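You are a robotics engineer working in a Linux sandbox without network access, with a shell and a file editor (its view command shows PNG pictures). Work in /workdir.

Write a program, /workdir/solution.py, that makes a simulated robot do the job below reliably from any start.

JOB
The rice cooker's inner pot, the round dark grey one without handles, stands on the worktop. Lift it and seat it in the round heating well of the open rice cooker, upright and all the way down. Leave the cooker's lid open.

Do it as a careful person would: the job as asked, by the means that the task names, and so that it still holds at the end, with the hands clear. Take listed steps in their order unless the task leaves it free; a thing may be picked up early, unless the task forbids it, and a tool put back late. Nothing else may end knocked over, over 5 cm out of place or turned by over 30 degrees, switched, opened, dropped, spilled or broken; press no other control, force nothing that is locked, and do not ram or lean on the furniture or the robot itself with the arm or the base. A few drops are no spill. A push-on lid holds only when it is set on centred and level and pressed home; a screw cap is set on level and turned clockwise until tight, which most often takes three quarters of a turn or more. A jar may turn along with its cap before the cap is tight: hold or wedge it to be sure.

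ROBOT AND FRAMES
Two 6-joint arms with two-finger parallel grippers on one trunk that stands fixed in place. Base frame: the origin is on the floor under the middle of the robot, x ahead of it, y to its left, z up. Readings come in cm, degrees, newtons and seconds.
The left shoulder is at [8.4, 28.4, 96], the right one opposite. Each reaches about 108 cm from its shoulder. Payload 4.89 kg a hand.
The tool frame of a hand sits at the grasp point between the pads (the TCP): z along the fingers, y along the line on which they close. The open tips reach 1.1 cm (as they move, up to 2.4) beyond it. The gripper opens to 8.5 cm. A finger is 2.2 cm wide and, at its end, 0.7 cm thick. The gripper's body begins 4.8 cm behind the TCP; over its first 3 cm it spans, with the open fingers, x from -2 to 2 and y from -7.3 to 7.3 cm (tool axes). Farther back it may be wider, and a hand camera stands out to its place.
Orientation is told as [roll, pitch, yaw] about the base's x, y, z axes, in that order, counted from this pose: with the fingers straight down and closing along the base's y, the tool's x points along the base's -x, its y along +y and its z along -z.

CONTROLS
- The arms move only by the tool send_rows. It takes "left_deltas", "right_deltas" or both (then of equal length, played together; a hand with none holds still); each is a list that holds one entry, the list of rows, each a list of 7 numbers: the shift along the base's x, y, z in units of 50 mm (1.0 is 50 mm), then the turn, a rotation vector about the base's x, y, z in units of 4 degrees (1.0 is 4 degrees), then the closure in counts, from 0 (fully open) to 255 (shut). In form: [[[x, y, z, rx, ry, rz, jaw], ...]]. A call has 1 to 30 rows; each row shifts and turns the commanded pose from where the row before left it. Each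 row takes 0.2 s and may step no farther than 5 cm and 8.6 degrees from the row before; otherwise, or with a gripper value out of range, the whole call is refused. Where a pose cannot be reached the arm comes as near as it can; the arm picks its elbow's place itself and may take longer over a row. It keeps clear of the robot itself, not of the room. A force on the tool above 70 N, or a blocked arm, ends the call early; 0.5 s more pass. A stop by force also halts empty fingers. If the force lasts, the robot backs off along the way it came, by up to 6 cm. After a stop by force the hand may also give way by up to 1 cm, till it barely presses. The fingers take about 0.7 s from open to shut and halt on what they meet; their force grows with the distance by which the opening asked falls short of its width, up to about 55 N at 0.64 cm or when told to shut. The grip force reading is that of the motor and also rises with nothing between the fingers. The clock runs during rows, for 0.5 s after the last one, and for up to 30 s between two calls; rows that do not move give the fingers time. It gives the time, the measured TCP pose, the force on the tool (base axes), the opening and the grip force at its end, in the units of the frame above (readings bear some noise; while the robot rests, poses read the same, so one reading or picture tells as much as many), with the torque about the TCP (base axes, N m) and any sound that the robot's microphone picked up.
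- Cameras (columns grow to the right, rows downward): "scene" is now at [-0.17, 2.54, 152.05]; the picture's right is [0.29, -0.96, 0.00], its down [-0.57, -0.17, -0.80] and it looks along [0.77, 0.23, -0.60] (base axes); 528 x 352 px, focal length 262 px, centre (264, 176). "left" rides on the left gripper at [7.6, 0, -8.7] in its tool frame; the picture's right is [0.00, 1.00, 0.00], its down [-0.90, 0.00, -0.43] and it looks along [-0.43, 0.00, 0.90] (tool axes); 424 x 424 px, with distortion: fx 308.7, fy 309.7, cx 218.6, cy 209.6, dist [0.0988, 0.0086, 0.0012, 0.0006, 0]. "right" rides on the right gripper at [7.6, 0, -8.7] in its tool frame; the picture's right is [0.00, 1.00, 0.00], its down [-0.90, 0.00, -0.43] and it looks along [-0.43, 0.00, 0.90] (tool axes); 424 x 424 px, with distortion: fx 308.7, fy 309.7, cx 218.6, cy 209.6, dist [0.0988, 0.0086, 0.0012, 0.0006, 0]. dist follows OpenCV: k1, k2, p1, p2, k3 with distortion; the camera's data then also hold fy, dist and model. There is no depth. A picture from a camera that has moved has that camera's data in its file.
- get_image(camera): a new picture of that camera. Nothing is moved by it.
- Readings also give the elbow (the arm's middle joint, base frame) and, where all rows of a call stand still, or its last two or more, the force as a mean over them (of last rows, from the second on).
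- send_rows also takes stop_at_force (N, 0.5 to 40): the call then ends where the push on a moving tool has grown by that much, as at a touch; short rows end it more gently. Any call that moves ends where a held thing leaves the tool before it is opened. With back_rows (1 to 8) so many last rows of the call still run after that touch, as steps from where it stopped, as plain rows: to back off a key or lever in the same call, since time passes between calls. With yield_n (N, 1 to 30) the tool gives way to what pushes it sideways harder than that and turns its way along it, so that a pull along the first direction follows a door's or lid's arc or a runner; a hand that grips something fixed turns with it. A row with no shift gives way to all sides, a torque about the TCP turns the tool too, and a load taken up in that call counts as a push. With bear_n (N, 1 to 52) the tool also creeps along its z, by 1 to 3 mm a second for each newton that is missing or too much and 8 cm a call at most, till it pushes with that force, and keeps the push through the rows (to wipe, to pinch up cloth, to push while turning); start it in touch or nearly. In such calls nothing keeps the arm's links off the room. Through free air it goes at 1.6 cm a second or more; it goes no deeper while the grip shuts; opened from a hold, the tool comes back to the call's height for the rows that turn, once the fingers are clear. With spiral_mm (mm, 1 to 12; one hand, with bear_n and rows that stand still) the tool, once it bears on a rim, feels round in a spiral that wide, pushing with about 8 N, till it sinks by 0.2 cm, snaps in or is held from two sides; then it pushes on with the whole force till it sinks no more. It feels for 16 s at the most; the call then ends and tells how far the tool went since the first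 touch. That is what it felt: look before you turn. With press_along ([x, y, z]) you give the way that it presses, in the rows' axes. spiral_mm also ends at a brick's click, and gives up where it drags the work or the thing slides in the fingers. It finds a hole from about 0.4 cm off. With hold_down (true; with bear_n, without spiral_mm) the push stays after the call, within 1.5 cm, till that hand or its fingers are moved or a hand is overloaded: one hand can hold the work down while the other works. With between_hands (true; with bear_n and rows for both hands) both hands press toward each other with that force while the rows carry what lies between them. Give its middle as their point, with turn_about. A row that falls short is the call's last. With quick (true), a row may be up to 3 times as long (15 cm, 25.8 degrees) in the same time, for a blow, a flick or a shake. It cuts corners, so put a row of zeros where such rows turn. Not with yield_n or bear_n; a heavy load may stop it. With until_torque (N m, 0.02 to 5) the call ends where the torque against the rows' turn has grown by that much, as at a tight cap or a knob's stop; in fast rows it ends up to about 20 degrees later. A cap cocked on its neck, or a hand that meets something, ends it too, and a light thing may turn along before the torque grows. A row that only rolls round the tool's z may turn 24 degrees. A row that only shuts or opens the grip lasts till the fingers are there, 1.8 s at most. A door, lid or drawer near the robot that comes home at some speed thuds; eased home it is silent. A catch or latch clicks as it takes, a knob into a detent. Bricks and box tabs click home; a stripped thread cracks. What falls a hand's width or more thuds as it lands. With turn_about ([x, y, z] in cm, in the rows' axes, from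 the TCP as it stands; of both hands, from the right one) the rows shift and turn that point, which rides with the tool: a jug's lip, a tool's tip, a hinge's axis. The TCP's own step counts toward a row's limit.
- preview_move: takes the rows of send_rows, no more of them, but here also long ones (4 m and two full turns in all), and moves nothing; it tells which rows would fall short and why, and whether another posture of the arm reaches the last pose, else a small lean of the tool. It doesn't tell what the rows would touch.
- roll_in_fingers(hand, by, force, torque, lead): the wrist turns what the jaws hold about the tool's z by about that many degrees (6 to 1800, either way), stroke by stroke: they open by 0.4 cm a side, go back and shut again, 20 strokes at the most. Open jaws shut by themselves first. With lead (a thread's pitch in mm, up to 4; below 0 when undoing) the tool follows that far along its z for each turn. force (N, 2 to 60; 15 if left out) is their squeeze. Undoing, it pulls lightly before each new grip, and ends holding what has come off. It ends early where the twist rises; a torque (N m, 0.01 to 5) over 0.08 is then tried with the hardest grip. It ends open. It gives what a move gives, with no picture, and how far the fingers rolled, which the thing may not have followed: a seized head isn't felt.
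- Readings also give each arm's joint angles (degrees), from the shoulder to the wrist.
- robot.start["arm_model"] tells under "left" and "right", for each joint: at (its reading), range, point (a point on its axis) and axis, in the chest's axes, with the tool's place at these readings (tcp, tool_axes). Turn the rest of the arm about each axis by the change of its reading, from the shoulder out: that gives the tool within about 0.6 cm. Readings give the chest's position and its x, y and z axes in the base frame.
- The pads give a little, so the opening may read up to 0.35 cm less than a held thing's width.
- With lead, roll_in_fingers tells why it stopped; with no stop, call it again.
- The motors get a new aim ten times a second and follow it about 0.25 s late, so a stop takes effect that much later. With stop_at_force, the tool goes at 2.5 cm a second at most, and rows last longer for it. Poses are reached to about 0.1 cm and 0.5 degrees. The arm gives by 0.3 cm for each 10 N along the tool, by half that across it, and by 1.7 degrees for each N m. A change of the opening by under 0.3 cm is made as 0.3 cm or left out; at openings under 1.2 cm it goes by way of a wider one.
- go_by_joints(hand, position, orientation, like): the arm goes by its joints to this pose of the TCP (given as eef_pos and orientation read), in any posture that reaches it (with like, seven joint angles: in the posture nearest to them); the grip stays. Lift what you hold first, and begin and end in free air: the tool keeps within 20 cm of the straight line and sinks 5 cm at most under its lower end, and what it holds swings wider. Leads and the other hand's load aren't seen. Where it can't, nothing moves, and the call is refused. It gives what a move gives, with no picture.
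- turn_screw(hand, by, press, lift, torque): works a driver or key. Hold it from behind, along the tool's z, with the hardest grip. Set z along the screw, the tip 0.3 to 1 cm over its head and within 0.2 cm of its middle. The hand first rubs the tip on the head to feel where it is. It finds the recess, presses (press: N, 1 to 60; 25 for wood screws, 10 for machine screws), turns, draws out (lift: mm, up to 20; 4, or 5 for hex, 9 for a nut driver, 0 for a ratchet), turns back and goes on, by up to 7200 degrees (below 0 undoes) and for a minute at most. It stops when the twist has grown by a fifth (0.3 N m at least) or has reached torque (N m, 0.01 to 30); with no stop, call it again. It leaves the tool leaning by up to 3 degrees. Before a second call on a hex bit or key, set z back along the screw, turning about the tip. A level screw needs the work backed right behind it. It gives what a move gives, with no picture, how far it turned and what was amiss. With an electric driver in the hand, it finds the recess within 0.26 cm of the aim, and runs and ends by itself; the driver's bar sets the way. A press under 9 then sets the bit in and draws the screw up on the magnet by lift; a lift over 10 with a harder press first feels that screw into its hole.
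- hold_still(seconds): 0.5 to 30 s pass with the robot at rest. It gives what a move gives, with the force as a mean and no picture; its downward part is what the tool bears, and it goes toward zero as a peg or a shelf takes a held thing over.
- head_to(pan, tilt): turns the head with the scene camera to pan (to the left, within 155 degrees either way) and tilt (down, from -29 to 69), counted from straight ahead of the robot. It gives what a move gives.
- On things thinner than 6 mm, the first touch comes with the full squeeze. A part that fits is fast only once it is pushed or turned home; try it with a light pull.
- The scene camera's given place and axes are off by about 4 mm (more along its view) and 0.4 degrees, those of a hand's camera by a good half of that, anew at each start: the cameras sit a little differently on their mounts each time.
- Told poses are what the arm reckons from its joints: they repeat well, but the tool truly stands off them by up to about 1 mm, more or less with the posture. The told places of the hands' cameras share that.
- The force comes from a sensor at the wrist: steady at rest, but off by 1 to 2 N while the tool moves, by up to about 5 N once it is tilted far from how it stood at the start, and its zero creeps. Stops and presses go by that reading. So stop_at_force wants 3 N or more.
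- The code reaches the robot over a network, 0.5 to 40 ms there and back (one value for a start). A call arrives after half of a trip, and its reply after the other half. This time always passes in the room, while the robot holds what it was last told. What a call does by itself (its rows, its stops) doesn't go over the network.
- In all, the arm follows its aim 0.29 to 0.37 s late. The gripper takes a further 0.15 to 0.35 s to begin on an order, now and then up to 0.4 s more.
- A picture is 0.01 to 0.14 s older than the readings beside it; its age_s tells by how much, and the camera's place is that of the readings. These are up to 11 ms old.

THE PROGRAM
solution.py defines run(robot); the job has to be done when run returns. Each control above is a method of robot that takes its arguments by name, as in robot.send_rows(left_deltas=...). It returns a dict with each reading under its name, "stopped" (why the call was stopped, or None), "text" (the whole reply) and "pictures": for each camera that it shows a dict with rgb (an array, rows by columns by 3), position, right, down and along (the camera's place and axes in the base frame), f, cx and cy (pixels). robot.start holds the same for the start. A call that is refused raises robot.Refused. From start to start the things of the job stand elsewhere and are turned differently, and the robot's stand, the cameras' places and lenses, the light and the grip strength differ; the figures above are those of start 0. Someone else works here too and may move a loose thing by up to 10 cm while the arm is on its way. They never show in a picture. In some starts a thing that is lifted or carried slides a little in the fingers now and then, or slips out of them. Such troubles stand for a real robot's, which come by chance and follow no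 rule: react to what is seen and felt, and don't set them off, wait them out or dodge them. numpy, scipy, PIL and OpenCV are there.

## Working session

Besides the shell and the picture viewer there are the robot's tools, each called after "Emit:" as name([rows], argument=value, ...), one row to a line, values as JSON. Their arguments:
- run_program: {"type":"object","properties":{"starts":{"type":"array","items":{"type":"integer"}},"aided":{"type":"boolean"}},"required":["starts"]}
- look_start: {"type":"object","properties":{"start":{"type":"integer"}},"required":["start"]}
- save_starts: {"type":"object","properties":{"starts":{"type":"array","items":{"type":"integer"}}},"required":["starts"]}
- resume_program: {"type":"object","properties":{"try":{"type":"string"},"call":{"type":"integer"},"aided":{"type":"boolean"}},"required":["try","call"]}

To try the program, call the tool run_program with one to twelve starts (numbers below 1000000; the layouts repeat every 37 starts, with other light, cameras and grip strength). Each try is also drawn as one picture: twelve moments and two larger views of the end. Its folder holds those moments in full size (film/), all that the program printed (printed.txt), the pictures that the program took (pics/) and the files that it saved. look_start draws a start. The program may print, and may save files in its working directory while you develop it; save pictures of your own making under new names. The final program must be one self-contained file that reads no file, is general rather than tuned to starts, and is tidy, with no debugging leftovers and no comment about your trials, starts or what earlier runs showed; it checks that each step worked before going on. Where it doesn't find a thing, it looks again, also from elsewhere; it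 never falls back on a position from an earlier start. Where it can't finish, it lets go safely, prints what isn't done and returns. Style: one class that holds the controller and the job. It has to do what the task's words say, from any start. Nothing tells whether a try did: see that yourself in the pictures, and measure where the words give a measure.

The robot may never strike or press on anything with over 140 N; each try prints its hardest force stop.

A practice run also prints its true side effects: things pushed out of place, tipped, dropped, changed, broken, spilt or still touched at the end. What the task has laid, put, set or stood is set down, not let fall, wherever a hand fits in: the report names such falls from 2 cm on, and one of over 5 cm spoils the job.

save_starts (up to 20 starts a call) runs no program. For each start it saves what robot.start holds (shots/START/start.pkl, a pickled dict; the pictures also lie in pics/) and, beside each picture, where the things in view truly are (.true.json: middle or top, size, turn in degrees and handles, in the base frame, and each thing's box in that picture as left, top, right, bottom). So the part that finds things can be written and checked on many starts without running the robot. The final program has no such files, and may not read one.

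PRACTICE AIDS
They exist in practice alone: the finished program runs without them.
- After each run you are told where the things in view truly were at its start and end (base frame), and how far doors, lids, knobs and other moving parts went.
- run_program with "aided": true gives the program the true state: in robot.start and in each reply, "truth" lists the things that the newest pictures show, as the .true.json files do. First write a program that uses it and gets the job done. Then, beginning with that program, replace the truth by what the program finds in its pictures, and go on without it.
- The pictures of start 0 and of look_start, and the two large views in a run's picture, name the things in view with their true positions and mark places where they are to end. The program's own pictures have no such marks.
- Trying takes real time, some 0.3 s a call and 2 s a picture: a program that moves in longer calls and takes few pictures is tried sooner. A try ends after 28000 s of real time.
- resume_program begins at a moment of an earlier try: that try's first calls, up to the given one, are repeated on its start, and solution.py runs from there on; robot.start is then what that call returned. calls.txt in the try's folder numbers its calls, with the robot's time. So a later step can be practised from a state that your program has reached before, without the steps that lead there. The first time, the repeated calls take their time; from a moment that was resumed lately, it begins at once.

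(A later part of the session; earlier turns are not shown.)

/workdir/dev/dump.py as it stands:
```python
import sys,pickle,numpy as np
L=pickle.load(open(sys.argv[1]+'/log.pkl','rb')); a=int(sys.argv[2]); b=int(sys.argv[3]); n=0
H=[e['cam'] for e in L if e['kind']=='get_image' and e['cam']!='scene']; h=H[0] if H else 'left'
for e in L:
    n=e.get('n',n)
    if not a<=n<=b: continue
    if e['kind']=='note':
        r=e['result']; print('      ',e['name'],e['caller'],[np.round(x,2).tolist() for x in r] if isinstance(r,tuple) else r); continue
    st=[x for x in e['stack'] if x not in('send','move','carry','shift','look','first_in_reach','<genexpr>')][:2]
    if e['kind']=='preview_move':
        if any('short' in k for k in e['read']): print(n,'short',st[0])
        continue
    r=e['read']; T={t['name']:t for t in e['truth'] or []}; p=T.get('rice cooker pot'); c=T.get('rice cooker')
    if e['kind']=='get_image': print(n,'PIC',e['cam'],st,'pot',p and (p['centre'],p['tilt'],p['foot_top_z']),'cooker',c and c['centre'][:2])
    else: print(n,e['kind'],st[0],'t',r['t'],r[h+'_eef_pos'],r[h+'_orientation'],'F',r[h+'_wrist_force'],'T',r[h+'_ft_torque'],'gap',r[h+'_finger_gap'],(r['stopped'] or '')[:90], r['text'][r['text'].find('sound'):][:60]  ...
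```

Emit:
run_program(starts=[21,23,24,25,26,27,28,29,30,31,32,33], aided=true)

```text
start 21: the program ran to its end; ended at 129 s after 104 calls; force stops 0; side effects: none; picture: runs/012_start21/film.png
truly, at the start (base frame, cm): rice cooker pot middle [74.6, 13.6, 94.1], turned -83.0 degrees; rice cooker cook key middle [72.8, 38.3, 100.7], slid to -0.0 (shut 0.0, open 0.3); rice cooker stop key middle [76.4, 34.8, 100.7], slid to -0.0 (shut 0.0, open 0.3); rice cooker middle [85.1, 47.1, 97.0], turned -45.0 degrees
truly, at the end (base frame, cm): rice cooker pot middle [85.0, 46.8, 98.6], turned -71.0 degrees; rice cooker well top [85.0, 47.0, 91.5], turned -45.0 degrees; rice cooker cook key middle [72.8, 38.3, 100.7], slid to -0.0 (shut 0.0, open 0.3)
truly, parts that move: rice cooker cook key slides from 0 (shut) to 3 (open) mm: -0 at the start, -0 to -0 on the way, -0 at the end; rice cooker stop key slides from 0 (shut) to 3 (open) mm: -0 at the start, -0 to -0 on the way, -0 at the end; rice cooker lid turns from 0 (shut) to 92 (open) degrees: 91.5 at the start, 91.5 to 91.5 on the way, 91.5 at the end
  stop 28 bring_over_well t 31.8 stopped in row 6 (left hand): the held thing left the tool; the comman
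Setback: the pot slipped out of the fingers
  stop 49 bring_over_well t 55.8 stopped in row 5 (left hand): the held thing left the tool; the comman
Setback: the pot slipped out of the fingers
Done: the pot is seated in the well and the lid is open.

start 23: the program ran to its end; ended at 74 s after 58 calls; force stops 0; side effects: none; picture: runs/012_start23/film.png
truly, at the start (base frame, cm): rice cooker pot middle [71.6, 19.0, 94.1], turned -87.0 degrees; rice cooker cook key middle [72.8, 43.3, 100.7], slid to -0.0 (shut 0.0, open 0.3); rice cooker stop key middle [76.4, 39.8, 100.7], slid to -0.0 (shut 0.0, open 0.3); rice cooker middle [85.1, 52.1, 97.0], turned -45.0 degrees
truly, at the end (base frame, cm): rice cooker pot middle [84.7, 52.1, 98.6], turned -70.0 degrees; rice cooker well top [85.0, 52.0, 91.5], turned -45.0 degrees; rice cooker cook key middle [72.8, 43.3, 100.7], slid to -0.0 (shut 0.0, open 0.3)
truly, parts that move: rice cooker cook key slides from 0 (shut) to 3 (open) mm: -0 at the start, -0 to -0 on the way, -0 at the end; rice cooker stop key slides from 0 (shut) to 3 (open) mm: -0 at the start, -0 to -0 on the way, -0 at the end; rice cooker lid turns from 0 (shut) to 92 (open) degrees: 91.5 at the start, 91.5 to 91.5 on the way, 91.5 at the end
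Done: the pot is seated in the well and the lid is open.

start 24: the program ran to its end; ended at 76 s after 57 calls; force stops 0; side effects: none; picture: runs/012_start24/film.png
truly, at the start (base frame, cm): rice cooker pot middle [72.3, -4.6, 94.1], turned 162.0 degrees; rice cooker cook key middle [72.8, 38.3, 100.7], slid to -0.0 (shut 0.0, open 0.3); rice cooker stop key middle [76.4, 34.8, 100.7], slid to -0.0 (shut 0.0, open 0.3); rice cooker middle [85.1, 47.1, 97.0], turned -45.0 degrees
truly, at the end (base frame, cm): rice cooker pot middle [85.1, 46.8, 98.6], turned -162.0 degrees; rice cooker well top [85.0, 47.0, 91.5], turned -45.0 degrees; rice cooker cook key middle [72.8, 38.3, 100.7], slid to -0.0 (shut 0.0, open 0.3)
truly, parts that move: rice cooker cook key slides from 0 (shut) to 3 (open) mm: -0 at the start, -0 to -0 on the way, -0 at the end; rice cooker stop key slides from 0 (shut) to 3 (open) mm: -0 at the start, -0 to -0 on the way, -0 at the end; rice cooker lid turns from 0 (shut) to 92 (open) degrees: 91.5 at the start, 91.5 to 91.5 on the way, 91.5 at the end
Done: the pot is seated in the well and the lid is open.

start 25: the program ran to its end; ended at 77 s after 58 calls; force stops 0; side effects: none; picture: runs/012_start25/film.png
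truly, at the start (base frame, cm): rice cooker pot middle [74.0, -3.1, 94.1], turned 98.0 degrees; rice cooker cook key middle [72.8, 33.3, 100.7], slid to -0.0 (shut 0.0, open 0.3); rice cooker stop key middle [76.4, 29.8, 100.7], slid to -0.0 (shut 0.0, open 0.3); rice cooker middle [85.1, 42.1, 97.0], turned -45.0 degrees; rice cooker lid middle [96.1, 53.0, 121.6], turned to 91.5 degrees (shut 0.0, open 92.0)
truly, at the end (base frame, cm): rice cooker pot middle [85.0, 42.3, 98.6], turned 135.0 degrees; rice cooker well top [85.0, 42.0, 91.5], turned -45.0 degrees
truly, parts that move: rice cooker cook key slides from 0 (shut) to 3 (open) mm: -0 at the start, -0 to -0 on the way, -0 at the end; rice cooker stop key slides from 0 (shut) to 3 (open) mm: -0 at the start, -0 to -0 on the way, -0 at the end; rice cooker lid turns from 0 (shut) to 92 (open) degrees: 91.5 at the start, 91.5 to 91.5 on the way, 91.5 at the end
Done: the pot is seated in the well and the lid is open.

start 26: the program ran to its end; ended at 75 s after 58 calls; force stops 0; side effects: none; picture: runs/012_start26/film.png
truly, at the start (base frame, cm): rice cooker pot middle [73.8, -1.5, 94.1], turned -160.0 degrees; rice cooker cook key middle [72.8, 38.3, 100.7], slid to -0.0 (shut 0.0, open 0.3); rice cooker stop key middle [76.4, 34.8, 100.7], slid to -0.0 (shut 0.0, open 0.3); rice cooker middle [85.1, 47.1, 97.0], turned -45.0 degrees; rice cooker lid middle [96.1, 58.0, 121.6], turned to 91.5 degrees (shut 0.0, open 92.0)
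truly, at the end (base frame, cm): rice cooker pot middle [85.1, 47.2, 98.6], turned -131.0 degrees; rice cooker well top [85.0, 47.0, 91.5], turned -45.0 degrees; rice cooker cook key middle [72.8, 38.3, 100.7], slid to -0.0 (shut 0.0, open 0.3)
truly, parts that move: rice cooker cook key slides from 0 (shut) to 3 (open) mm: -0 at the start, -0 to -0 on the way, -0 at the end; rice cooker stop key slides from 0 (shut) to 3 (open) mm: -0 at the start, -0 to -0 on the way, -0 at the end; rice cooker lid turns from 0 (shut) to 92 (open) degrees: 91.5 at the start, 91.5 to 91.5 on the way, 91.5 at the end
Done: the pot is seated in the well and the lid is open.

start 27: the program ran to its end; ended at 72 s after 58 calls; force stops 0; side effects: none; picture: runs/012_start27/film.png
truly, at the start (base frame, cm): rice cooker pot middle [74.1, 9.0, 94.1], turned 111.0 degrees; rice cooker cook key middle [72.8, 38.3, 100.7], slid to -0.0 (shut 0.0, open 0.3); rice cooker stop key middle [76.4, 34.8, 100.7], slid to -0.0 (shut 0.0, open 0.3); rice cooker middle [85.1, 47.1, 97.0], turned -45.0 degrees
truly, at the end (base frame, cm): rice cooker pot middle [85.0, 47.0, 98.6], turned 139.0 degrees; rice cooker well top [85.0, 47.0, 91.5], turned -45.0 degrees; rice cooker cook key middle [72.8, 38.3, 100.7], slid to -0.0 (shut 0.0, open 0.3)
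truly, parts that move: rice cooker cook key slides from 0 (shut) to 3 (open) mm: -0 at the start, -0 to -0 on the way, -0 at the end; rice cooker stop key slides from 0 (shut) to 3 (open) mm: -0 at the start, -0 to -0 on the way, -0 at the end; rice cooker lid turns from 0 (shut) to 92 (open) degrees: 91.5 at the start, 91.5 to 91.5 on the way, 91.5 at the end
Done: the pot is seated in the well and the lid is open.

start 28: the program ran to its end; ended at 74 s after 61 calls; force stops 0; side effects: none; picture: runs/012_start28/film.png
truly, at the start (base frame, cm): rice cooker pot middle [70.5, 10.3, 94.1], turned -83.0 degrees; rice cooker cook key middle [72.8, 38.3, 100.7], slid to -0.0 (shut 0.0, open 0.3); rice cooker stop key middle [76.4, 34.8, 100.7], slid to -0.0 (shut 0.0, open 0.3); rice cooker middle [85.1, 47.1, 97.0], turned -45.0 degrees
truly, at the end (base frame, cm): rice cooker pot middle [84.4, 47.0, 98.6], turned -43.0 degrees; rice cooker well top [84.9, 47.0, 91.5], turned -45.0 degrees; rice cooker cook key middle [72.7, 38.4, 100.7], slid to -0.0 (shut 0.0, open 0.3)
truly, parts that move: rice cooker cook key slides from 0 (shut) to 3 (open) mm: -0 at the start, -0 to -0 on the way, -0 at the end; rice cooker stop key slides from 0 (shut) to 3 (open) mm: -0 at the start, -0 to -0 on the way, -0 at the end; rice cooker lid turns from 0 (shut) to 92 (open) degrees: 91.5 at the start, 91.5 to 91.7 on the way, 91.7 at the end
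Done: the pot is seated in the well and the lid is open.

start 29: the program ran to its end; ended at 73 s after 58 calls; force stops 0; side effects: none; picture: runs/012_start29/film.png
truly, at the start (base frame, cm): rice cooker pot middle [73.4, 4.4, 94.1], turned 165.0 degrees; rice cooker cook key middle [72.8, 38.3, 100.7], slid to -0.0 (shut 0.0, open 0.3); rice cooker stop key middle [76.4, 34.8, 100.7], slid to -0.0 (shut 0.0, open 0.3)
truly, at the end (base frame, cm): rice cooker pot middle [85.0, 47.0, 98.6], turned -161.0 degrees; rice cooker well top [85.0, 47.0, 91.5], turned -45.0 degrees; rice cooker cook key middle [72.8, 38.3, 100.7], slid to -0.0 (shut 0.0, open 0.3)
truly, parts that move: rice cooker cook key slides from 0 (shut) to 3 (open) mm: -0 at the start, -0 to -0 on the way, -0 at the end; rice cooker stop key slides from 0 (shut) to 3 (open) mm: -0 at the start, -0 to -0 on the way, -0 at the end; rice cooker lid turns from 0 (shut) to 92 (open) degrees: 91.5 at the start, 91.5 to 91.5 on the way, 91.5 at the end
Done: the pot is seated in the well and the lid is open.

start 30: the program ran to its end; ended at 86 s after 73 calls; force stops 0; side effects: none; picture: runs/012_start30/film.png
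truly, at the start (base frame, cm): rice cooker pot middle [71.2, 10.8, 94.1], turned 152.0 degrees; rice cooker cook key middle [72.8, 43.3, 100.7], slid to -0.0 (shut 0.0, open 0.3); rice cooker stop key middle [76.4, 39.8, 100.7], slid to -0.0 (shut 0.0, open 0.3)
truly, at the end (base frame, cm): rice cooker pot middle [84.8, 52.1, 98.6], turned 173.0 degrees; rice cooker well top [85.0, 52.0, 91.5], turned -45.0 degrees; rice cooker cook key middle [72.8, 43.3, 100.7], slid to -0.0 (shut 0.0, open 0.3)
truly, parts that move: rice cooker cook key slides from 0 (shut) to 3 (open) mm: -0 at the start, -0 to -0 on the way, -0 at the end; rice cooker stop key slides from 0 (shut) to 3 (open) mm: -0 at the start, -0 to -0 on the way, -0 at the end; rice cooker lid turns from 0 (shut) to 92 (open) degrees: 91.5 at the start, 91.5 to 91.5 on the way, 91.5 at the end
  stop 18 straddle_wall t 20.3 stopped in row 15 (left hand): the force on the tool changed by as muc
Done: the pot is seated in the well and the lid is open.

start 31: the program ran to its end; ended at 96 s after 77 calls; force stops 0; side effects: none; picture: runs/012_start31/film.png
truly, at the start (base frame, cm): rice cooker pot middle [75.3, 8.6, 94.1], turned 179.0 degrees; rice cooker cook key middle [72.8, 38.3, 100.7], slid to -0.0 (shut 0.0, open 0.3); rice cooker stop key middle [76.4, 34.8, 100.7], slid to -0.0 (shut 0.0, open 0.3)
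truly, at the end (base frame, cm): rice cooker pot middle [84.6, 46.9, 98.6], turned -159.0 degrees; rice cooker well top [85.0, 47.0, 91.5], turned -45.0 degrees; rice cooker cook key middle [72.8, 38.3, 100.7], slid to -0.0 (shut 0.0, open 0.3)
truly, parts that move: rice cooker cook key slides from 0 (shut) to 3 (open) mm: -0 at the start, -0 to -0 on the way, -0 at the end; rice cooker stop key slides from 0 (shut) to 3 (open) mm: -0 at the start, -0 to -0 on the way, -0 at the end; rice cooker lid turns from 0 (shut) to 92 (open) degrees: 91.5 at the start, 91.5 to 91.5 on the way, 91.5 at the end
  stop 22 bring_over_well t 25.2 stopped in row 4 (left hand): the held thing left the tool; the comman
Setback: the pot slipped out of the fingers
Done: the pot is seated in the well and the lid is open.

start 32: the program ran to its end; ended at 73 s after 58 calls; force stops 0; side effects: none; picture: runs/012_start32/film.png
truly, at the start (base frame, cm): rice cooker pot middle [71.9, 0.3, 94.1], turned -86.0 degrees; rice cooker cook key middle [72.8, 33.3, 100.7], slid to -0.0 (shut 0.0, open 0.3); rice cooker stop key middle [76.4, 29.8, 100.7], slid to -0.0 (shut 0.0, open 0.3)
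truly, at the end (base frame, cm): rice cooker pot middle [85.0, 42.2, 98.6], turned -43.0 degrees; rice cooker well top [85.0, 42.0, 91.5], turned -45.0 degrees
truly, parts that move: rice cooker cook key slides from 0 (shut) to 3 (open) mm: -0 at the start, -0 to -0 on the way, -0 at the end; rice cooker stop key slides from 0 (shut) to 3 (open) mm: -0 at the start, -0 to -0 on the way, -0 at the end; rice cooker lid turns from 0 (shut) to 92 (open) degrees: 91.5 at the start, 91.5 to 91.5 on the way, 91.5 at the end
Done: the pot is seated in the well and the lid is open.

start 33: the program ran to its end; ended at 70 s after 58 calls; force stops 0; side effects: none; picture: runs/012_start33/film.png
truly, at the start (base frame, cm): rice cooker pot middle [71.3, 13.1, 94.1], turned 6.0 degrees; rice cooker cook key middle [72.8, 43.3, 100.7], slid to -0.0 (shut 0.0, open 0.3); rice cooker stop key middle [76.4, 39.8, 100.7], slid to -0.0 (shut 0.0, open 0.3); rice cooker middle [85.1, 52.1, 97.0], turned -45.0 degrees
truly, at the end (base frame, cm): rice cooker pot middle [84.9, 52.0, 98.6], turned 34.0 degrees; rice cooker well top [85.0, 52.0, 91.5], turned -45.0 degrees; rice cooker cook key middle [72.8, 43.3, 100.7], slid to -0.0 (shut 0.0, open 0.3)
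truly, parts that move: rice cooker cook key slides from 0 (shut) to 3 (open) mm: -0 at the start, -0 to -0 on the way, -0 at the end; rice cooker stop key slides from 0 (shut) to 3 (open) mm: -0 at the start, -0 to -0 on the way, -0 at the end; rice cooker lid turns from 0 (shut) to 92 (open) degrees: 91.5 at the start, 91.5 to 91.6 on the way, 91.6 at the end
Done: the pot is seated in the well and the lid is open.
```

```bash
cd /workdir && cat dev/sol.py
```

```text
"""Seats the rice cooker's inner pot in the heating well of the open cooker.

The head camera finds pot and cooker, a hand camera measures them, and one hand takes the pot by
its wall and lowers it into the well. Lengths are in cm, angles in degrees, forces in newtons.
"""
import cv2
import numpy as np
from scipy.spatial.transform import Rotation


class PotSeater:
    """The controller of the robot and the job."""

    # The pot, standing on the worktop.
    WORKTOP = 87.0
    POT_HEIGHT = 14.2
    RIM_INNER, RIM_OUTER = 10.75, 11.0
    WALL = 10.5
    RIM_Z = WORKTOP + POT_HEIGHT

    # The cooker: the steel ring round its well, the well's floor and the raised lid.
    RING_INNER, RING_OUTER = 11.75, 13.05
    RING_Z = WORKTOP + 19.5
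    WELL_FLOOR = WORKTOP + 4.5
    LID_BEHIND, LID_ABOVE, LID_RADIUS = 15.5, 15.1, 13.0

    # The hand, and how the pot hangs in it.
    SHUT, LOOSE, STRADDLE, OPEN = 255, 222, 60, 0
    FINGERTIP = 2.3
    GRIP_ABOVE_RIM = 0.4
    SAG = 1.8
    TRAVEL_Z = RING_Z + 15.5
    TUCKED = 27.0
    BESIDE = 29.0

    ATTEMPTS = 6
    UP = np.array([0.0, 0.0, 1.0])

    def __init__(self, robot):
        self.robot = robot
        self.now = dict(robot.start)
        chest = np.array(self.now["chest position"], float)
        axes = np.array(self.now["chest axes"], float)
        self.pivot = {hand: chest + np.array(arm["point"][0]) @ axes
                      for hand, arm in self.now["arm_model"].items()}
        self.jaw = {"left": self.OPEN, "right": self.OPEN}
        self.hand = None
        self.well = None
        self.lid_bearing = None
        self.empty_shade = None
        self.pot = None
        self.held = None

    # ------------------------------------------------------------------ geometry

    @staticmethod
    def turn(axes, angles):
        return Rotation.from_euler(axes, angles, degrees=True).as_matrix()

    @staticmethod
    def bearing(vector):
        return np.degrees(np.arctan2(vector[1], vector[0]))

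    @staticmethod
    def heading(bearing):
        angle = np.radians(bearing)
        return np.stack([np.cos(angle), np.sin(angle), 0 * angle], -1)

    @staticmethod
    def at_height(point, z):
        return np.array([point[0], point[1], z])

    @staticmethod
    def apart(a, b):
        return float(np.hypot(a[0] - b[0], a[1] - b[1]))

    def circle(self, radius, count=120, first=0.0, last=360.0):
        return radius * self.heading(np.linspace(first, last, count, endpoint=False))

    def outward(self, point):
        """The level direction in which the working arm stretches to get to a point."""
        return self.heading(self.bearing(point - self.pivot[self.hand]))

    def tool_axes(self, roll, pitch, yaw):
        return self.turn("xyz", [roll, pitch, yaw]) @ np.diag([-1.0, 1.0, -1.0])

    def grip_axes(self, centre, lean=0.0):
        """Fingers down and closing across the near wall; a lean raises the pot's far side."""
        return self.tool_axes(lean, 0, self.bearing(self.outward(centre)) - 90)

    # ------------------------------------------------------------------ motion

    def pose(self, hand=None):
        hand = hand or self.hand
        return (np.array(self.now[hand + "_eef_pos"], float),
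                self.tool_axes(*self.now[hand + "_orientation"]))

    def rows(self, start, end, step, turn, hand):
        shift = end[0] - start[0]
        twist = np.degrees(Rotation.from_matrix(end[1] @ start[1].T).as_rotvec())
        count = int(np.ceil(max(1, np.linalg.norm(shift) / step, np.linalg.norm(twist) / turn)))
        return [[*(shift / count / 5).tolist(), *(twist / count / 4).tolist(), self.jaw[hand]]] * count

    def send(self, rows, hand, **options):
        for first in range(0, len(rows), 30):
            reply = self.robot.send_rows(**{hand + "_deltas": [rows[first:first + 30]]}, **options)
            self.now.update(reply)
            if reply["stopped"]:
                return False
        return True

    def move(self, *poses, step=4.0, turn=7.0, touch=None, hand=None):
        """Goes through the poses in straight lines. Tells whether nothing stopped it."""
        hand = hand or self.hand
        path = [self.pose(hand), *poses]
        rows = [row for a, b in zip(path, path[1:]) for row in self.rows(a, b, step, turn, hand)]
        return self.send(rows, hand, **({"stop_at_force": touch} if touch else {}))

    def shift(self, by, **options):
        place, axes = self.pose()
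        return self.move((place + by, axes), **options)

    def set_jaw(self, closure):
        self.jaw[self.hand] = closure
        self.send([[0, 0, 0, 0, 0, 0, closure]] * 6, self.hand)

    def first_in_reach(self, poses, spare=1.0):
        """The first of the poses that the arm reaches with some room to spare."""
        for place, axes in poses:
            beyond = (place + spare * self.outward(place), axes)
            rows = self.rows(self.pose(), beyond, 400, 360, self.hand)
            reply = self.robot.preview_move(**{self.hand + "_deltas": [rows]})
            if self.hand + " hand would fall short" not in reply:
                return place, axes
        raise RuntimeError("a place is out of the arm's reach")

    def rise(self, z):
        """Brings the empty hand up to a height, drawing it in where the arm is too short for that."""
        place, axes = self.pose()
        if place[2] < z - 1:
            back = -self.outward(place)
            self.move(self.first_in_reach((self.at_height(place, z) + by * back, axes)
                                          for by in range(0, 30, 3)))

    def tuck(self, hand):
        """Draws a hand straight in toward its shoulder, out of the view and off the worktop."""
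        place, axes = self.pose(hand)
        pivot = self.pivot[hand]
        if self.apart(place, pivot) > self.TUCKED + 5:
            goal = pivot + self.TUCKED * self.heading(self.bearing(place - pivot))
            self.move((self.at_height(goal, self.TRAVEL_Z - 2), axes), hand=hand)

    def steady_force(self):
        self.now.update(self.robot.hold_still(seconds=0.8))
        return np.array(self.now[self.hand + "_mean force"], float)

    def holding(self):
        return self.jaw[self.hand] == self.SHUT and 0.12 < self.now[self.hand + "_finger_gap"] < 1.5

    # ------------------------------------------------------------------ pictures

    @staticmethod
    def project(view, points):
        ray = np.float32(points) - np.float32(view["position"])
        depth = np.maximum(ray @ np.float32(view["along"]), 0.01)
        x = np.clip(ray @ np.float32(view["right"]) / depth, -3, 3)
        y = np.clip(ray @ np.float32(view["down"]) / depth, -3, 3)
        if view.get("dist") is not None:
            k1, k2, p1, p2, k3 = map(float, view["dist"])
            r2 = x * x + y * y
            gain = np.maximum(1 + r2 * (k1 + r2 * (k2 + r2 * k3)), 0.7)
            x, y = (x * gain + 2 * p1 * x * y + p2 * (r2 + 2 * x * x),
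                    y * gain + 2 * p2 * x * y + p1 * (r2 + 2 * y * y))
        return np.float32(np.stack([view["f"] * x + view["cx"],
                                    view.get("fy", view["f"]) * y + view["cy"]], -1))

    def look(self, camera):
        """A new picture, with layers of log brightness and of warmth, blank where fingers are."""
        view = dict(self.robot.get_image(camera=camera)["pictures"][camera])
        rgb = cv2.GaussianBlur(np.float32(view["rgb"]), (0, 0), 0.7) + 8
        view["light"] = np.log(0.6 * rgb[..., 0] + 0.4 * rgb[..., 1])
        view["warmth"] = np.log(rgb[..., 0] / rgb[..., 2])
        if camera != "scene":
            place, axes = self.pose(camera)
            half = self.now[camera + "_finger_gap"] / 2
            tip = self.FINGERTIP + 0.2 - half / 4
            outline = [(1.3, half - 0.3, tip), (1.3, half + 1.2, tip), (2, half + 4, -2.5),
                       (2, half + 4, -4.8), (2, half - 0.6, -4.8)]
            for side in (-1, 1):
                finger = np.array([(face * x, side * y, z) for x, y, z in outline for face in (-1, 1)])
                self.blank(view, place + finger @ axes.T)
        return view

    def blank(self, view, body):
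        hull = cv2.convexHull(np.int32(self.project(view, body)))
        cv2.fillConvexPoly(view["light"], hull, float("nan"))

    def sample(self, view, points, layer="light"):
        return cv2.remap(view[layer], self.project(view, points), None, cv2.INTER_LINEAR,
                         borderMode=cv2.BORDER_CONSTANT, borderValue=float("nan"))

    def contrast(self, view, low, high, full, least, layer="light"):
        """For each row of point pairs, from -1 to 1: how well the high ones outshine the low ones.

        A difference counts fully from about `full` on. Rows with a smaller share than `least` in
        sight are marked down.
        """
        votes = np.tanh((self.sample(view, high, layer) - self.sample(view, low, layer)) / full)
        return np.nansum(votes, -1) / np.maximum(np.isfinite(votes).sum(-1), least * votes.shape[-1])

    @staticmethod
    def grid(centre, span, pitch):
        x, y = np.meshgrid(*[np.arange(-span, span + pitch / 2, pitch)] * 2)
        return centre + np.stack([x.ravel(), y.ravel(), np.zeros(x.size)], -1)

    def fit(self, score, centre, span):
        """The best centre near a guess, and its score(centres, edge width), from coarse to fine."""
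        for reach, pitch, width in ((span, 0.4, 0.5), (0.8, 0.16, 0.3), (0.32, 0.04, 0.16)):
            centres = self.grid(centre, min(reach, span), pitch)
            scores = score(centres[:, None], width)
            centre = centres[scores.argmax()]
        return centre, scores.max()

    # ------------------------------------------------------------------ head camera

    def in_range(self, z):
        """Places at a height that are ahead of the robot and within the range of its arms."""
        places = self.grid(np.array([0.0, 0.0, z]), 130, 1.0)
        nearest = np.min([np.hypot(*(places - pivot)[:, :2].T) for pivot in self.pivot.values()], 0)
        return places[(places[:, 0] > 25) & (nearest < 105)]

    def spot_pot(self, view):
        """The pot is a dark opening over a wall that is greyer and darker than the worktop."""
        places = self.in_range(self.RIM_Z)
        centres = places[:, None]
        opening = self.contrast(view, centres + self.circle(self.RIM_INNER - 1.3, 36),
                                centres + self.circle(self.RIM_OUTER + 1.3, 36), 0.4, 0.8)
        away = self.heading(self.bearing((places - view["position"]).T))[:, None]
        across = np.cross(self.UP, away)

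        def outline(inset):
            radius = self.RIM_INNER - inset
            sides = [(0, side * radius, -z) for side in (-1, 1) for z in np.linspace(3, 13, 6)]
            foot = self.circle(radius, 12, 105, 270) + (inset - self.POT_HEIGHT) * self.UP
            x, y, z = np.vstack([sides, foot]).T[..., None]
            return centres + x * away + y * across + z * self.UP

        wall, beside = outline(1.5), outline(-1.5)
        scores = (0.5 * opening + 0.3 * self.contrast(view, wall, beside, 0.15, 0.8, "warmth")
                  + 0.2 * self.contrast(view, wall, beside, 0.4, 0.8))
        return places[scores.argmax()] if scores.max() > 0.58 else None

    def spot_cooker(self, view):
        """The cooker is a thin bright ring with a dark disc standing behind it.

        Gives the middle of the ring and the bearing of the lid from there.
        """
        places = self.in_range(self.RING_Z)
        centres = places[:, None]
        ring = centres + self.circle((self.RING_INNER + self.RING_OUTER) / 2, 36)
        scores = np.mean([self.contrast(view, centres + self.circle(radius, 36), ring, 0.5, 0.8)
                          for radius in (self.RING_INNER - 2.5, self.RING_OUTER + 1)], 0)
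        bearings = np.arange(0.0, 360.0, 5.0)
        behind = self.heading(bearings)[:, None]
        x, y, _ = self.circle(1, 24).T[..., None]
        spokes = x * np.cross(self.UP, behind) + y * self.UP
        best, found = 0.9, None
        for _ in range(8):
            place, score = places[scores.argmax()], scores.max()
            hub = place + self.LID_BEHIND * behind + self.LID_ABOVE * self.UP
            lids = self.contrast(view, hub + (self.LID_RADIUS - 2) * spokes,
                                 hub + (self.LID_RADIUS + 2) * spokes, 0.8, 0.5)
            if score > 0.3 and score + lids.max() > best:
                best, found = score + lids.max(), (place, bearings[lids.argmax()])
            scores[np.linalg.norm(places - place, axis=1) < 4] = -1
        return found

    def sightings(self, spot):
        """What `spot` finds with the arms out of the way, in one direction of the head after another."""
        if self.hand:
            self.rise(self.TRAVEL_Z)
        for hand in self.pivot:
            self.tuck(hand)
        for direction in (None, (15, 35), (-25, 35), (50, 35), (-60, 35), (0, 55)):
            if direction:
                self.now.update(self.robot.head_to(pan=direction[0], tilt=direction[1]))
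            found = spot(self.look("scene"))
            if found is not None:
                yield found

    # ------------------------------------------------------------------ hand camera

    def view_from_above(self, centre, short, z):
        """Opens the hand and takes a picture of a place from `short` in front of it, at a height."""
        out = self.outward(centre)
        axes = self.tool_axes(0, 0, self.bearing(out))
        self.rise(z)
        self.jaw[self.hand] = self.OPEN
        if not self.move(self.first_in_reach((self.at_height(centre, z) - (short + more) * out, axes)
                                             for more in range(0, 24, 3))):
            raise RuntimeError("the arm was stopped on its way")
        return self.look(self.hand)

    def measure_rim(self, view, guess, span, needed):
        """The middle of the standing pot's rim, which is darker inside than outside."""
        def score(centres, width):
            return self.contrast(view, centres + self.circle(self.RIM_INNER - width),
                                 centres + self.circle(self.RIM_INNER + width), 0.3, 0.25)

        centre, quality = self.fit(score, guess, span)
        return centre if quality > needed else None

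    def measure_ring(self, view, guess, span, least):
        """The middle of the bright ring that lies between the well and the cooker's black edge."""
        def score(centres, width):
            edges = ((self.RING_INNER, -width), (self.RING_OUTER, width))
            return np.mean([self.contrast(view, centres + self.circle(radius + off),
                                          centres + self.circle(radius - off), 0.6, least)
                            for radius, off in edges], 0)

        centre, quality = self.fit(score, guess, span)
        return centre if quality > 0.3 else None

    def measure_hold(self, view):
        """Notes how the pot hangs: the middle of its rim and its downward axis, in the tool's frame.

        The wall is between the pads, so the pot can swing round them but hardly shift across them.
        """
        place, axes = self.pose()
        sag = self.turn("x", self.SAG)

        def score(centres, width):
            inside, outside = (place + (centres + self.circle(radius, 60, -90, -10) @ sag.T) @ axes.T
                               for radius in (self.RIM_INNER - width, self.RIM_INNER + width))
            astray = np.hypot(centres[:, 0, 0], centres[:, 0, 1]) - self.WALL
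            return self.contrast(view, inside, outside, 0.4, 0.4) - 0.15 * astray ** 2

        centre, quality = self.fit(score, self.WALL * sag[:, 1] + self.GRIP_ABOVE_RIM * self.UP, 3.6)
        if quality < 0.55:
            raise RuntimeError("the pot doesn't hang in the fingers as it should")
        self.held = centre, sag[:, 2]

    def pot_in_well(self, view):
        """Whether the well is darker than when it was empty, with nothing sticking out over its ring."""
        def light(*radii):
            return self.sample(view, np.stack([self.well + self.circle(radius) for radius in radii]))

        ring, inside = light(self.RING_INNER + 0.5), np.nanmedian(light(3, 6, 8.5))
        shade = np.nanmedian(ring) - inside
        if self.empty_shade is None:
            self.empty_shade = shade
        covered = np.sum(ring - inside < shade / 3) / np.isfinite(ring).sum()
        return shade > self.empty_shade + 0.3 and covered < 0.08

    # ------------------------------------------------------------------ the job

    def inspect_well(self):
        """Finds the well and tells whether the pot is seated in it."""
        def close_look():
            for _ in range(2):
                view = self.view_from_above(self.well, 11, self.TRAVEL_Z)
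                guess, self.well = self.well, self.measure_ring(view, self.well, 12, 0.4)
                if self.well is None or self.apart(guess, self.well) < 3:
                    break
            return view

        view = close_look() if self.well is not None else None
        sightings = self.sightings(self.spot_cooker)
        while self.well is None:
            self.well, self.lid_bearing = next(sightings, (None, None))
            if self.well is None:
                raise RuntimeError("the open cooker wasn't found")
            self.hand = self.hand or min(self.pivot, key=lambda h: self.apart(self.pivot[h], self.well))
            view = close_look()
        return self.pot_in_well(view)

    def find_pot(self):
        def close_look(guess):
            return self.measure_rim(self.view_from_above(guess, 13, self.RIM_Z + 17), guess, 14, 0.45)

        if self.pot is not None:
            self.pot = close_look(self.pot)
        sightings = self.sightings(self.spot_pot)
        while self.pot is None:
            guess = next(sightings, None)
            if guess is None:
                raise RuntimeError("the pot wasn't found standing on the worktop")
            self.pot = close_look(guess)

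    def straddle_wall(self):
        """Puts the open fingers astride the pot's near wall. Tells whether the pot is still there."""
        self.jaw[self.hand] = self.STRADDLE
        for heights, options in (((7.5, 6.0, 4.5), {}), ((self.GRIP_ABOVE_RIM,), {"step": 0.5, "touch": 5})):
            wall = self.pot - self.WALL * self.outward(self.pot)
            goal = self.first_in_reach(((wall + z * self.UP, self.grip_axes(self.pot)) for z in heights), 0.3)
            arrived = self.move(goal, **options)
            seen = self.measure_rim(self.look(self.hand), self.pot, 3, 0.75)
            if not arrived or seen is None:
                return False
            moved, self.pot = self.apart(seen, self.pot), seen
            if moved > 1.2:
                return False
        return True

    def take_pot(self):
        for _ in range(5):
            self.find_pot()
            if self.straddle_wall():
                self.set_jaw(self.SHUT)
                if self.holding():
                    self.measure_hold(self.look(self.hand))
                    return
                self.set_jaw(self.STRADDLE)
            self.shift(4 * self.UP, step=1.0)
        raise RuntimeError("the pot couldn't be gripped")

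    def pot_point(self, depth):
        """The point on the held pot's axis at a depth below its rim."""
        place, axes = self.pose()
        return place + axes @ (self.held[0] + depth * self.held[1])

    def pose_for_pot(self, centre, foot_z):
        """The most upright pose of the hand that has the pot over a place, its foot at a height."""
        rim, down = self.held
        sunk = np.clip(self.RING_Z - foot_z, 0, self.POT_HEIGHT) / 2 if centre is self.well else 0
        point = rim + (self.POT_HEIGHT - sunk) * down

        def leaning(lean):
            axes = self.grip_axes(centre, lean)
            dip = self.RIM_INNER * np.sin(np.radians(max(0, lean - self.SAG))) if not sunk else 0
            return self.at_height(centre, foot_z + sunk + dip) - axes @ point, axes

        return self.first_in_reach(map(leaning, range(0, 17, 2)), 0.6)

    def carry(self, *poses, **options):
        arrived = self.move(*poses, **{"step": 2.0, "turn": 3.0, **options})
        if not self.holding():
            raise RuntimeError("the pot slipped out of the fingers")
        return arrived

    def way_to_cooker(self):
        """Places from the pot round the cooker to its front corner, where the lid isn't in the way."""
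        front = self.lid_bearing + 180
        aside = (self.bearing(self.pot - self.well) - front + 180) % 360 - 180
        bearings = front + np.linspace(aside, np.copysign(40, aside), 4)
        distances = np.linspace(max(self.apart(self.pot, self.well), self.BESIDE), self.BESIDE, 4)
        return self.well + distances[1:, None] * self.heading(bearings[1:])

    def bring_over_well(self):
        low, clear = self.WORKTOP + 4, self.RING_Z + 3.5
        place, axes = self.pose()
        way = self.way_to_cooker()
        if not (self.carry((place + 4 * self.UP, axes), step=1.0)
                and self.carry(*[self.pose_for_pot(centre, low) for centre in way])
                and self.carry(self.pose_for_pot(way[-1], clear))):
            raise RuntimeError("the arm was stopped with the pot")
        self.measure_hold(self.look(self.hand))
        for _ in range(4):
            if not self.carry(self.pose_for_pot(self.well, clear), touch=5):
                raise RuntimeError("the pot met something on its way over the cooker")
            if self.misalignment() < 0.8:
                return
        raise RuntimeError("the pot couldn't be brought in line with the well")

    def misalignment(self):
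        """Measures pot and well in one picture, so that the camera's own error drops out."""
        view = self.look(self.hand)
        self.measure_hold(view)
        rim, foot = self.pot_point(0), self.pot_point(self.POT_HEIGHT)
        round_wall = self.circle(self.WALL) @ self.pose()[1].T
        self.blank(view, np.vstack([rim + round_wall, foot + round_wall]))
        seen = self.measure_ring(view, self.well, 4, 0.15)
        if seen is None:
            raise RuntimeError("the well wasn't seen under the pot")
        self.well = seen
        return self.apart(foot, seen)

    def lower_into_well(self):
        """Lowers the pot in stages, giving way to the well's wall, till the fingers meet the ring.

        The outer finger doesn't fit between pot and well, so the pot can't be held any deeper.
        """
        unloaded = self.steady_force()
        foot_z = self.RING_Z + 1
        for _ in range(14):
            arrived = self.carry(self.pose_for_pot(self.well, foot_z), step=0.5, touch=4)
            if self.pose()[0][2] < self.RING_Z + self.FINGERTIP + 0.6:
                return
            if arrived:
                foot_z = max(foot_z - 3, self.WELL_FLOOR - 1)
            elif self.pot_point(self.POT_HEIGHT)[2] > self.RING_Z - 1.5:
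                self.carry(self.pose_for_pot(self.well, self.RING_Z + 3.5), step=1.0)
                self.misalignment()
                continue
            push = self.at_height(self.steady_force() - unloaded, 0)
            size = np.linalg.norm(push)
            if size > 0.6:
                self.well = self.well + push * min(0.15, 0.4 / size)
        raise RuntimeError("the pot wouldn't go down into the well")

    def let_go(self):
        self.set_jaw(self.LOOSE)
        self.held = None
        self.shift(6 * self.UP, step=1.0)

    def put_back(self):
        """Sets a pot that is still in the hand down where it stood, and frees the fingers."""
        if self.hand is None or self.jaw[self.hand] != self.SHUT:
            return
        if self.holding():
            place = self.pose()[0]
            if self.held is not None and place[2] > self.RIM_Z + 6:
                if self.apart(place, self.well) < 25:
                    self.move(self.pose_for_pot(self.pot_point(self.POT_HEIGHT), self.RING_Z + 3.5), step=1.0)
                    self.move(self.pose_for_pot(self.way_to_cooker()[-1], self.RING_Z + 3.5), step=2.0, turn=3.0)
                self.move(self.pose_for_pot(self.pot, self.WORKTOP + 4), step=2.0, turn=3.0)
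            self.shift(-8 * self.UP, step=0.5, touch=3)
        self.let_go()

    def run(self):
        trouble = "the pot isn't seen seated in the well"
        for attempts_left in range(self.ATTEMPTS, -1, -1):
            try:
                self.put_back()
                if self.inspect_well():
                    trouble = None
                    break
                if attempts_left:
                    self.take_pot()
                    self.bring_over_well()
                    self.lower_into_well()
                    self.let_go()
            except (RuntimeError, self.robot.Refused) as error:
                trouble = str(error)
                print("Setback:", trouble)
        if self.hand:
            self.rise(self.TRAVEL_Z)
            self.tuck(self.hand)
        print(f"Not done: the pot isn't seated, because {trouble}." if trouble else
              "Done: the pot is seated in the well and the lid is open.")


def run(robot):
    PotSeater(robot).run()
```

```bash
cd /workdir && python3 dev/dump.py runs/012_start21 19 60 | cut -c1-260; ls runs
```

```text
19 PIC left ['straddle_wall', 'take_pot'] pot ([74.6, 13.6, 94.1], 0, [87.0, 101.2]) cooker [85.1, 47.1]
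       fit measure_rim [[74.48, 13.64, 101.2], 1.0]
20 send_rows set_jaw t 26.3 [64.81, 17.6, 101.58] [0.4, 0.0, -112.4] F [0.3, 0.7, 0.4] T [-0.06, -0.18, 0.16] gap 0.61  
21 PIC left ['take_pot', 'run'] pot ([74.6, 13.4, 94.1], 0, [87.0, 101.2]) cooker [85.1, 47.1]
       fit measure_hold [[-0.28, 10.49, 0.73], 1.0]
22 send_rows bring_over_well t 28.0 [64.81, 17.65, 105.6] [0.1, 0.2, -112.7] F [0.4, -0.1, -3.9] T [0.15, 0.37, -0.01] gap 0.61  
26 send_rows bring_over_well t 30.0 [72.98, 21.12, 105.9] [0.1, 0.0, -107.3] F [0.3, -0.3, -3.8] T [0.12, 0.4, 0.0] gap 0.61  
28 send_rows bring_over_well t 31.8 [72.99, 21.12, 115.92] [-0.1, 0.0, -107.3] F [0.5, 0.1, 0.1] T [-0.01, 0.09, -0.02] gap 0.0 stopped in row 6 (left hand): the held thing left the tool; the commanded pose is now the  
29 send_rows set_jaw t 34.3 [73.01, 21.11, 115.9] [-0.1, 0.0, -107.3] F [1.1, 0.2, -0.6] T [-0.03, 0.16, -0.02] gap 1.08  
30 send_rows let_go t 36.2 [73.02, 21.12, 121.95] [-0.1, 0.0, -107.3] F [0.6, 0.0, -0.6] T [-0.01, 0.08, -0.02] gap 1.08  
32 send_rows view_from_above t 40.1 [73.97, 46.05, 121.96] [-0.1, 0.1, 3.5] F [0.8, -0.3, 0.3] T [0.03, 0.11, -0.01] gap 8.53  
33 PIC left ['view_from_above', 'close_look'] pot ([68.8, 18.6, 94.1], 0, [87.0, 101.2]) cooker [85.1, 47.1]
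       fit measure_ring [[85.04, 46.8, 106.5], 0.7]
       pot_in_well inspect_well False
35 send_rows view_from_above t 42.5 [62.41, 18.62, 118.16] [0.4, -0.2, -22.5] F [0.6, 0.4, 0.2] T [-0.08, 0.08, -0.01] gap 8.53  
36 PIC left ['view_from_above', 'close_look'] pot ([68.8, 18.6, 94.1], 0, [87.0, 101.2]) cooker [85.1, 47.1]
       fit measure_rim [[68.72, 18.36, 101.2], 0.77]
38 send_rows straddle_wall t 46.0 [58.96, 22.0, 108.67] [-0.2, -0.1, -110.7] F [0.6, -0.1, 0.7] T [0.0, 0.08, 0.0] gap 6.52  
39 PIC left ['straddle_wall', 'take_pot'] pot ([68.8, 18.6, 94.1], 0, [87.0, 101.2]) cooker [85.1, 47.1]
       fit measure_rim [[68.64, 18.68, 101.2], 1.0]
41 send_rows straddle_wall t 49.7 [58.79, 22.34, 101.64] [-0.2, -0.1, -110.6] F [0.9, -0.4, 0.6] T [0.06, 0.13, 0.0] gap 6.52  
42 PIC left ['straddle_wall', 'take_pot'] pot ([68.8, 18.6, 94.1], 0, [87.0, 101.2]) cooker [85.1, 47.1]
       fit measure_rim [[68.68, 18.68, 101.2], 1.0]
43 send_rows set_jaw t 52.7 [58.8, 22.36, 101.68] [0.3, -0.1, -110.5] F [1.6, 0.4, 0.6] T [-0.06, -0.1, 0.08] gap 0.29  
44 PIC left ['take_pot', 'run'] pot ([68.5, 18.4, 94.1], 0, [87.0, 101.2]) cooker [85.1, 47.1]
       fit measure_hold [[-0.28, 10.37, 0.73], 0.99]
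45 send_rows bring_over_well t 54.2 [58.75, 22.32, 105.61] [-0.4, 0.0, -110.7] F [0.3, 0.0, -3.8] T [0.13, 0.37, -0.02] gap 0.29  
49 send_rows bring_over_well t 55.8 [66.51, 21.12, 105.92] [0.2, 0.0, -109.1] F [-0.1, 0.2, -0.1] T [-0.05, -0.01, -0.02] gap 0.0 stopped in row 5 (left hand): the held thing left the tool; the commanded pose is now the  
50 send_rows set_jaw t 58.1 [66.52, 21.1, 105.92] [0.2, -0.1, -109.1] F [0.2, 0.2, 0.2] T [-0.06, 0.03, -0.01] gap 1.08  
51 send_rows let_go t 60.0 [66.51, 21.11, 111.91] [0.3, 0.0, -109.1] F [0.6, 0.5, -0.2] T [-0.07, 0.09, -0.01] gap 1.08  
53 send_rows rise t 61.3 [66.5, 21.11, 122.0] [0.3, 0.0, -109.1] F [0.6, 0.1, -0.1] T [-0.02, 0.1, -0.02] gap 1.08  
55 send_rows view_from_above t 65.5 [73.95, 46.08, 121.98] [-0.1, -0.1, 3.4] F [0.8, 0.0, -0.1] T [0.0, 0.11, 0.01] gap 8.53  
56 PIC left ['view_from_above', 'close_look'] pot ([71.4, 18.4, 94.1], 0, [87.0, 101.2]) cooker [85.1, 47.1]
       fit measure_ring [[85.04, 46.76, 106.5], 0.69]
       pot_in_well inspect_well False
58 send_rows view_from_above t 67.9 [56.56, 23.19, 118.26] [0.2, -0.1, -20.2] F [0.5, 0.4, -0.1] T [-0.07, 0.06, -0.01] gap 8.53  
59 PIC left ['view_from_above', 'close_look'] pot ([71.4, 18.4, 94.1], 0, [87.0, 101.2]) cooker [85.1, 47.1]
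       fit measure_rim [[71.28, 18.24, 101.2], 0.79]
003_start4
004_start0
005_start0
006_start0
007_start0
008_start0
009_start1
009_start10
009_start11
009_start12
009_start2
009_start3
009_start4
009_start5
009_start6
009_start7
009_start8
009_start9
010_start0
010_start11
010_start4
011_start11
011_start13
011_start14
011_start15
011_start16
011_start17
011_start18
011_start19
011_start20
011_start21
011_start22
011_start4
012_start21
012_start23
012_start24
012_start25
012_start26
012_start27
012_start28
012_start29
012_start30
012_start31
012_start32
012_start33
```

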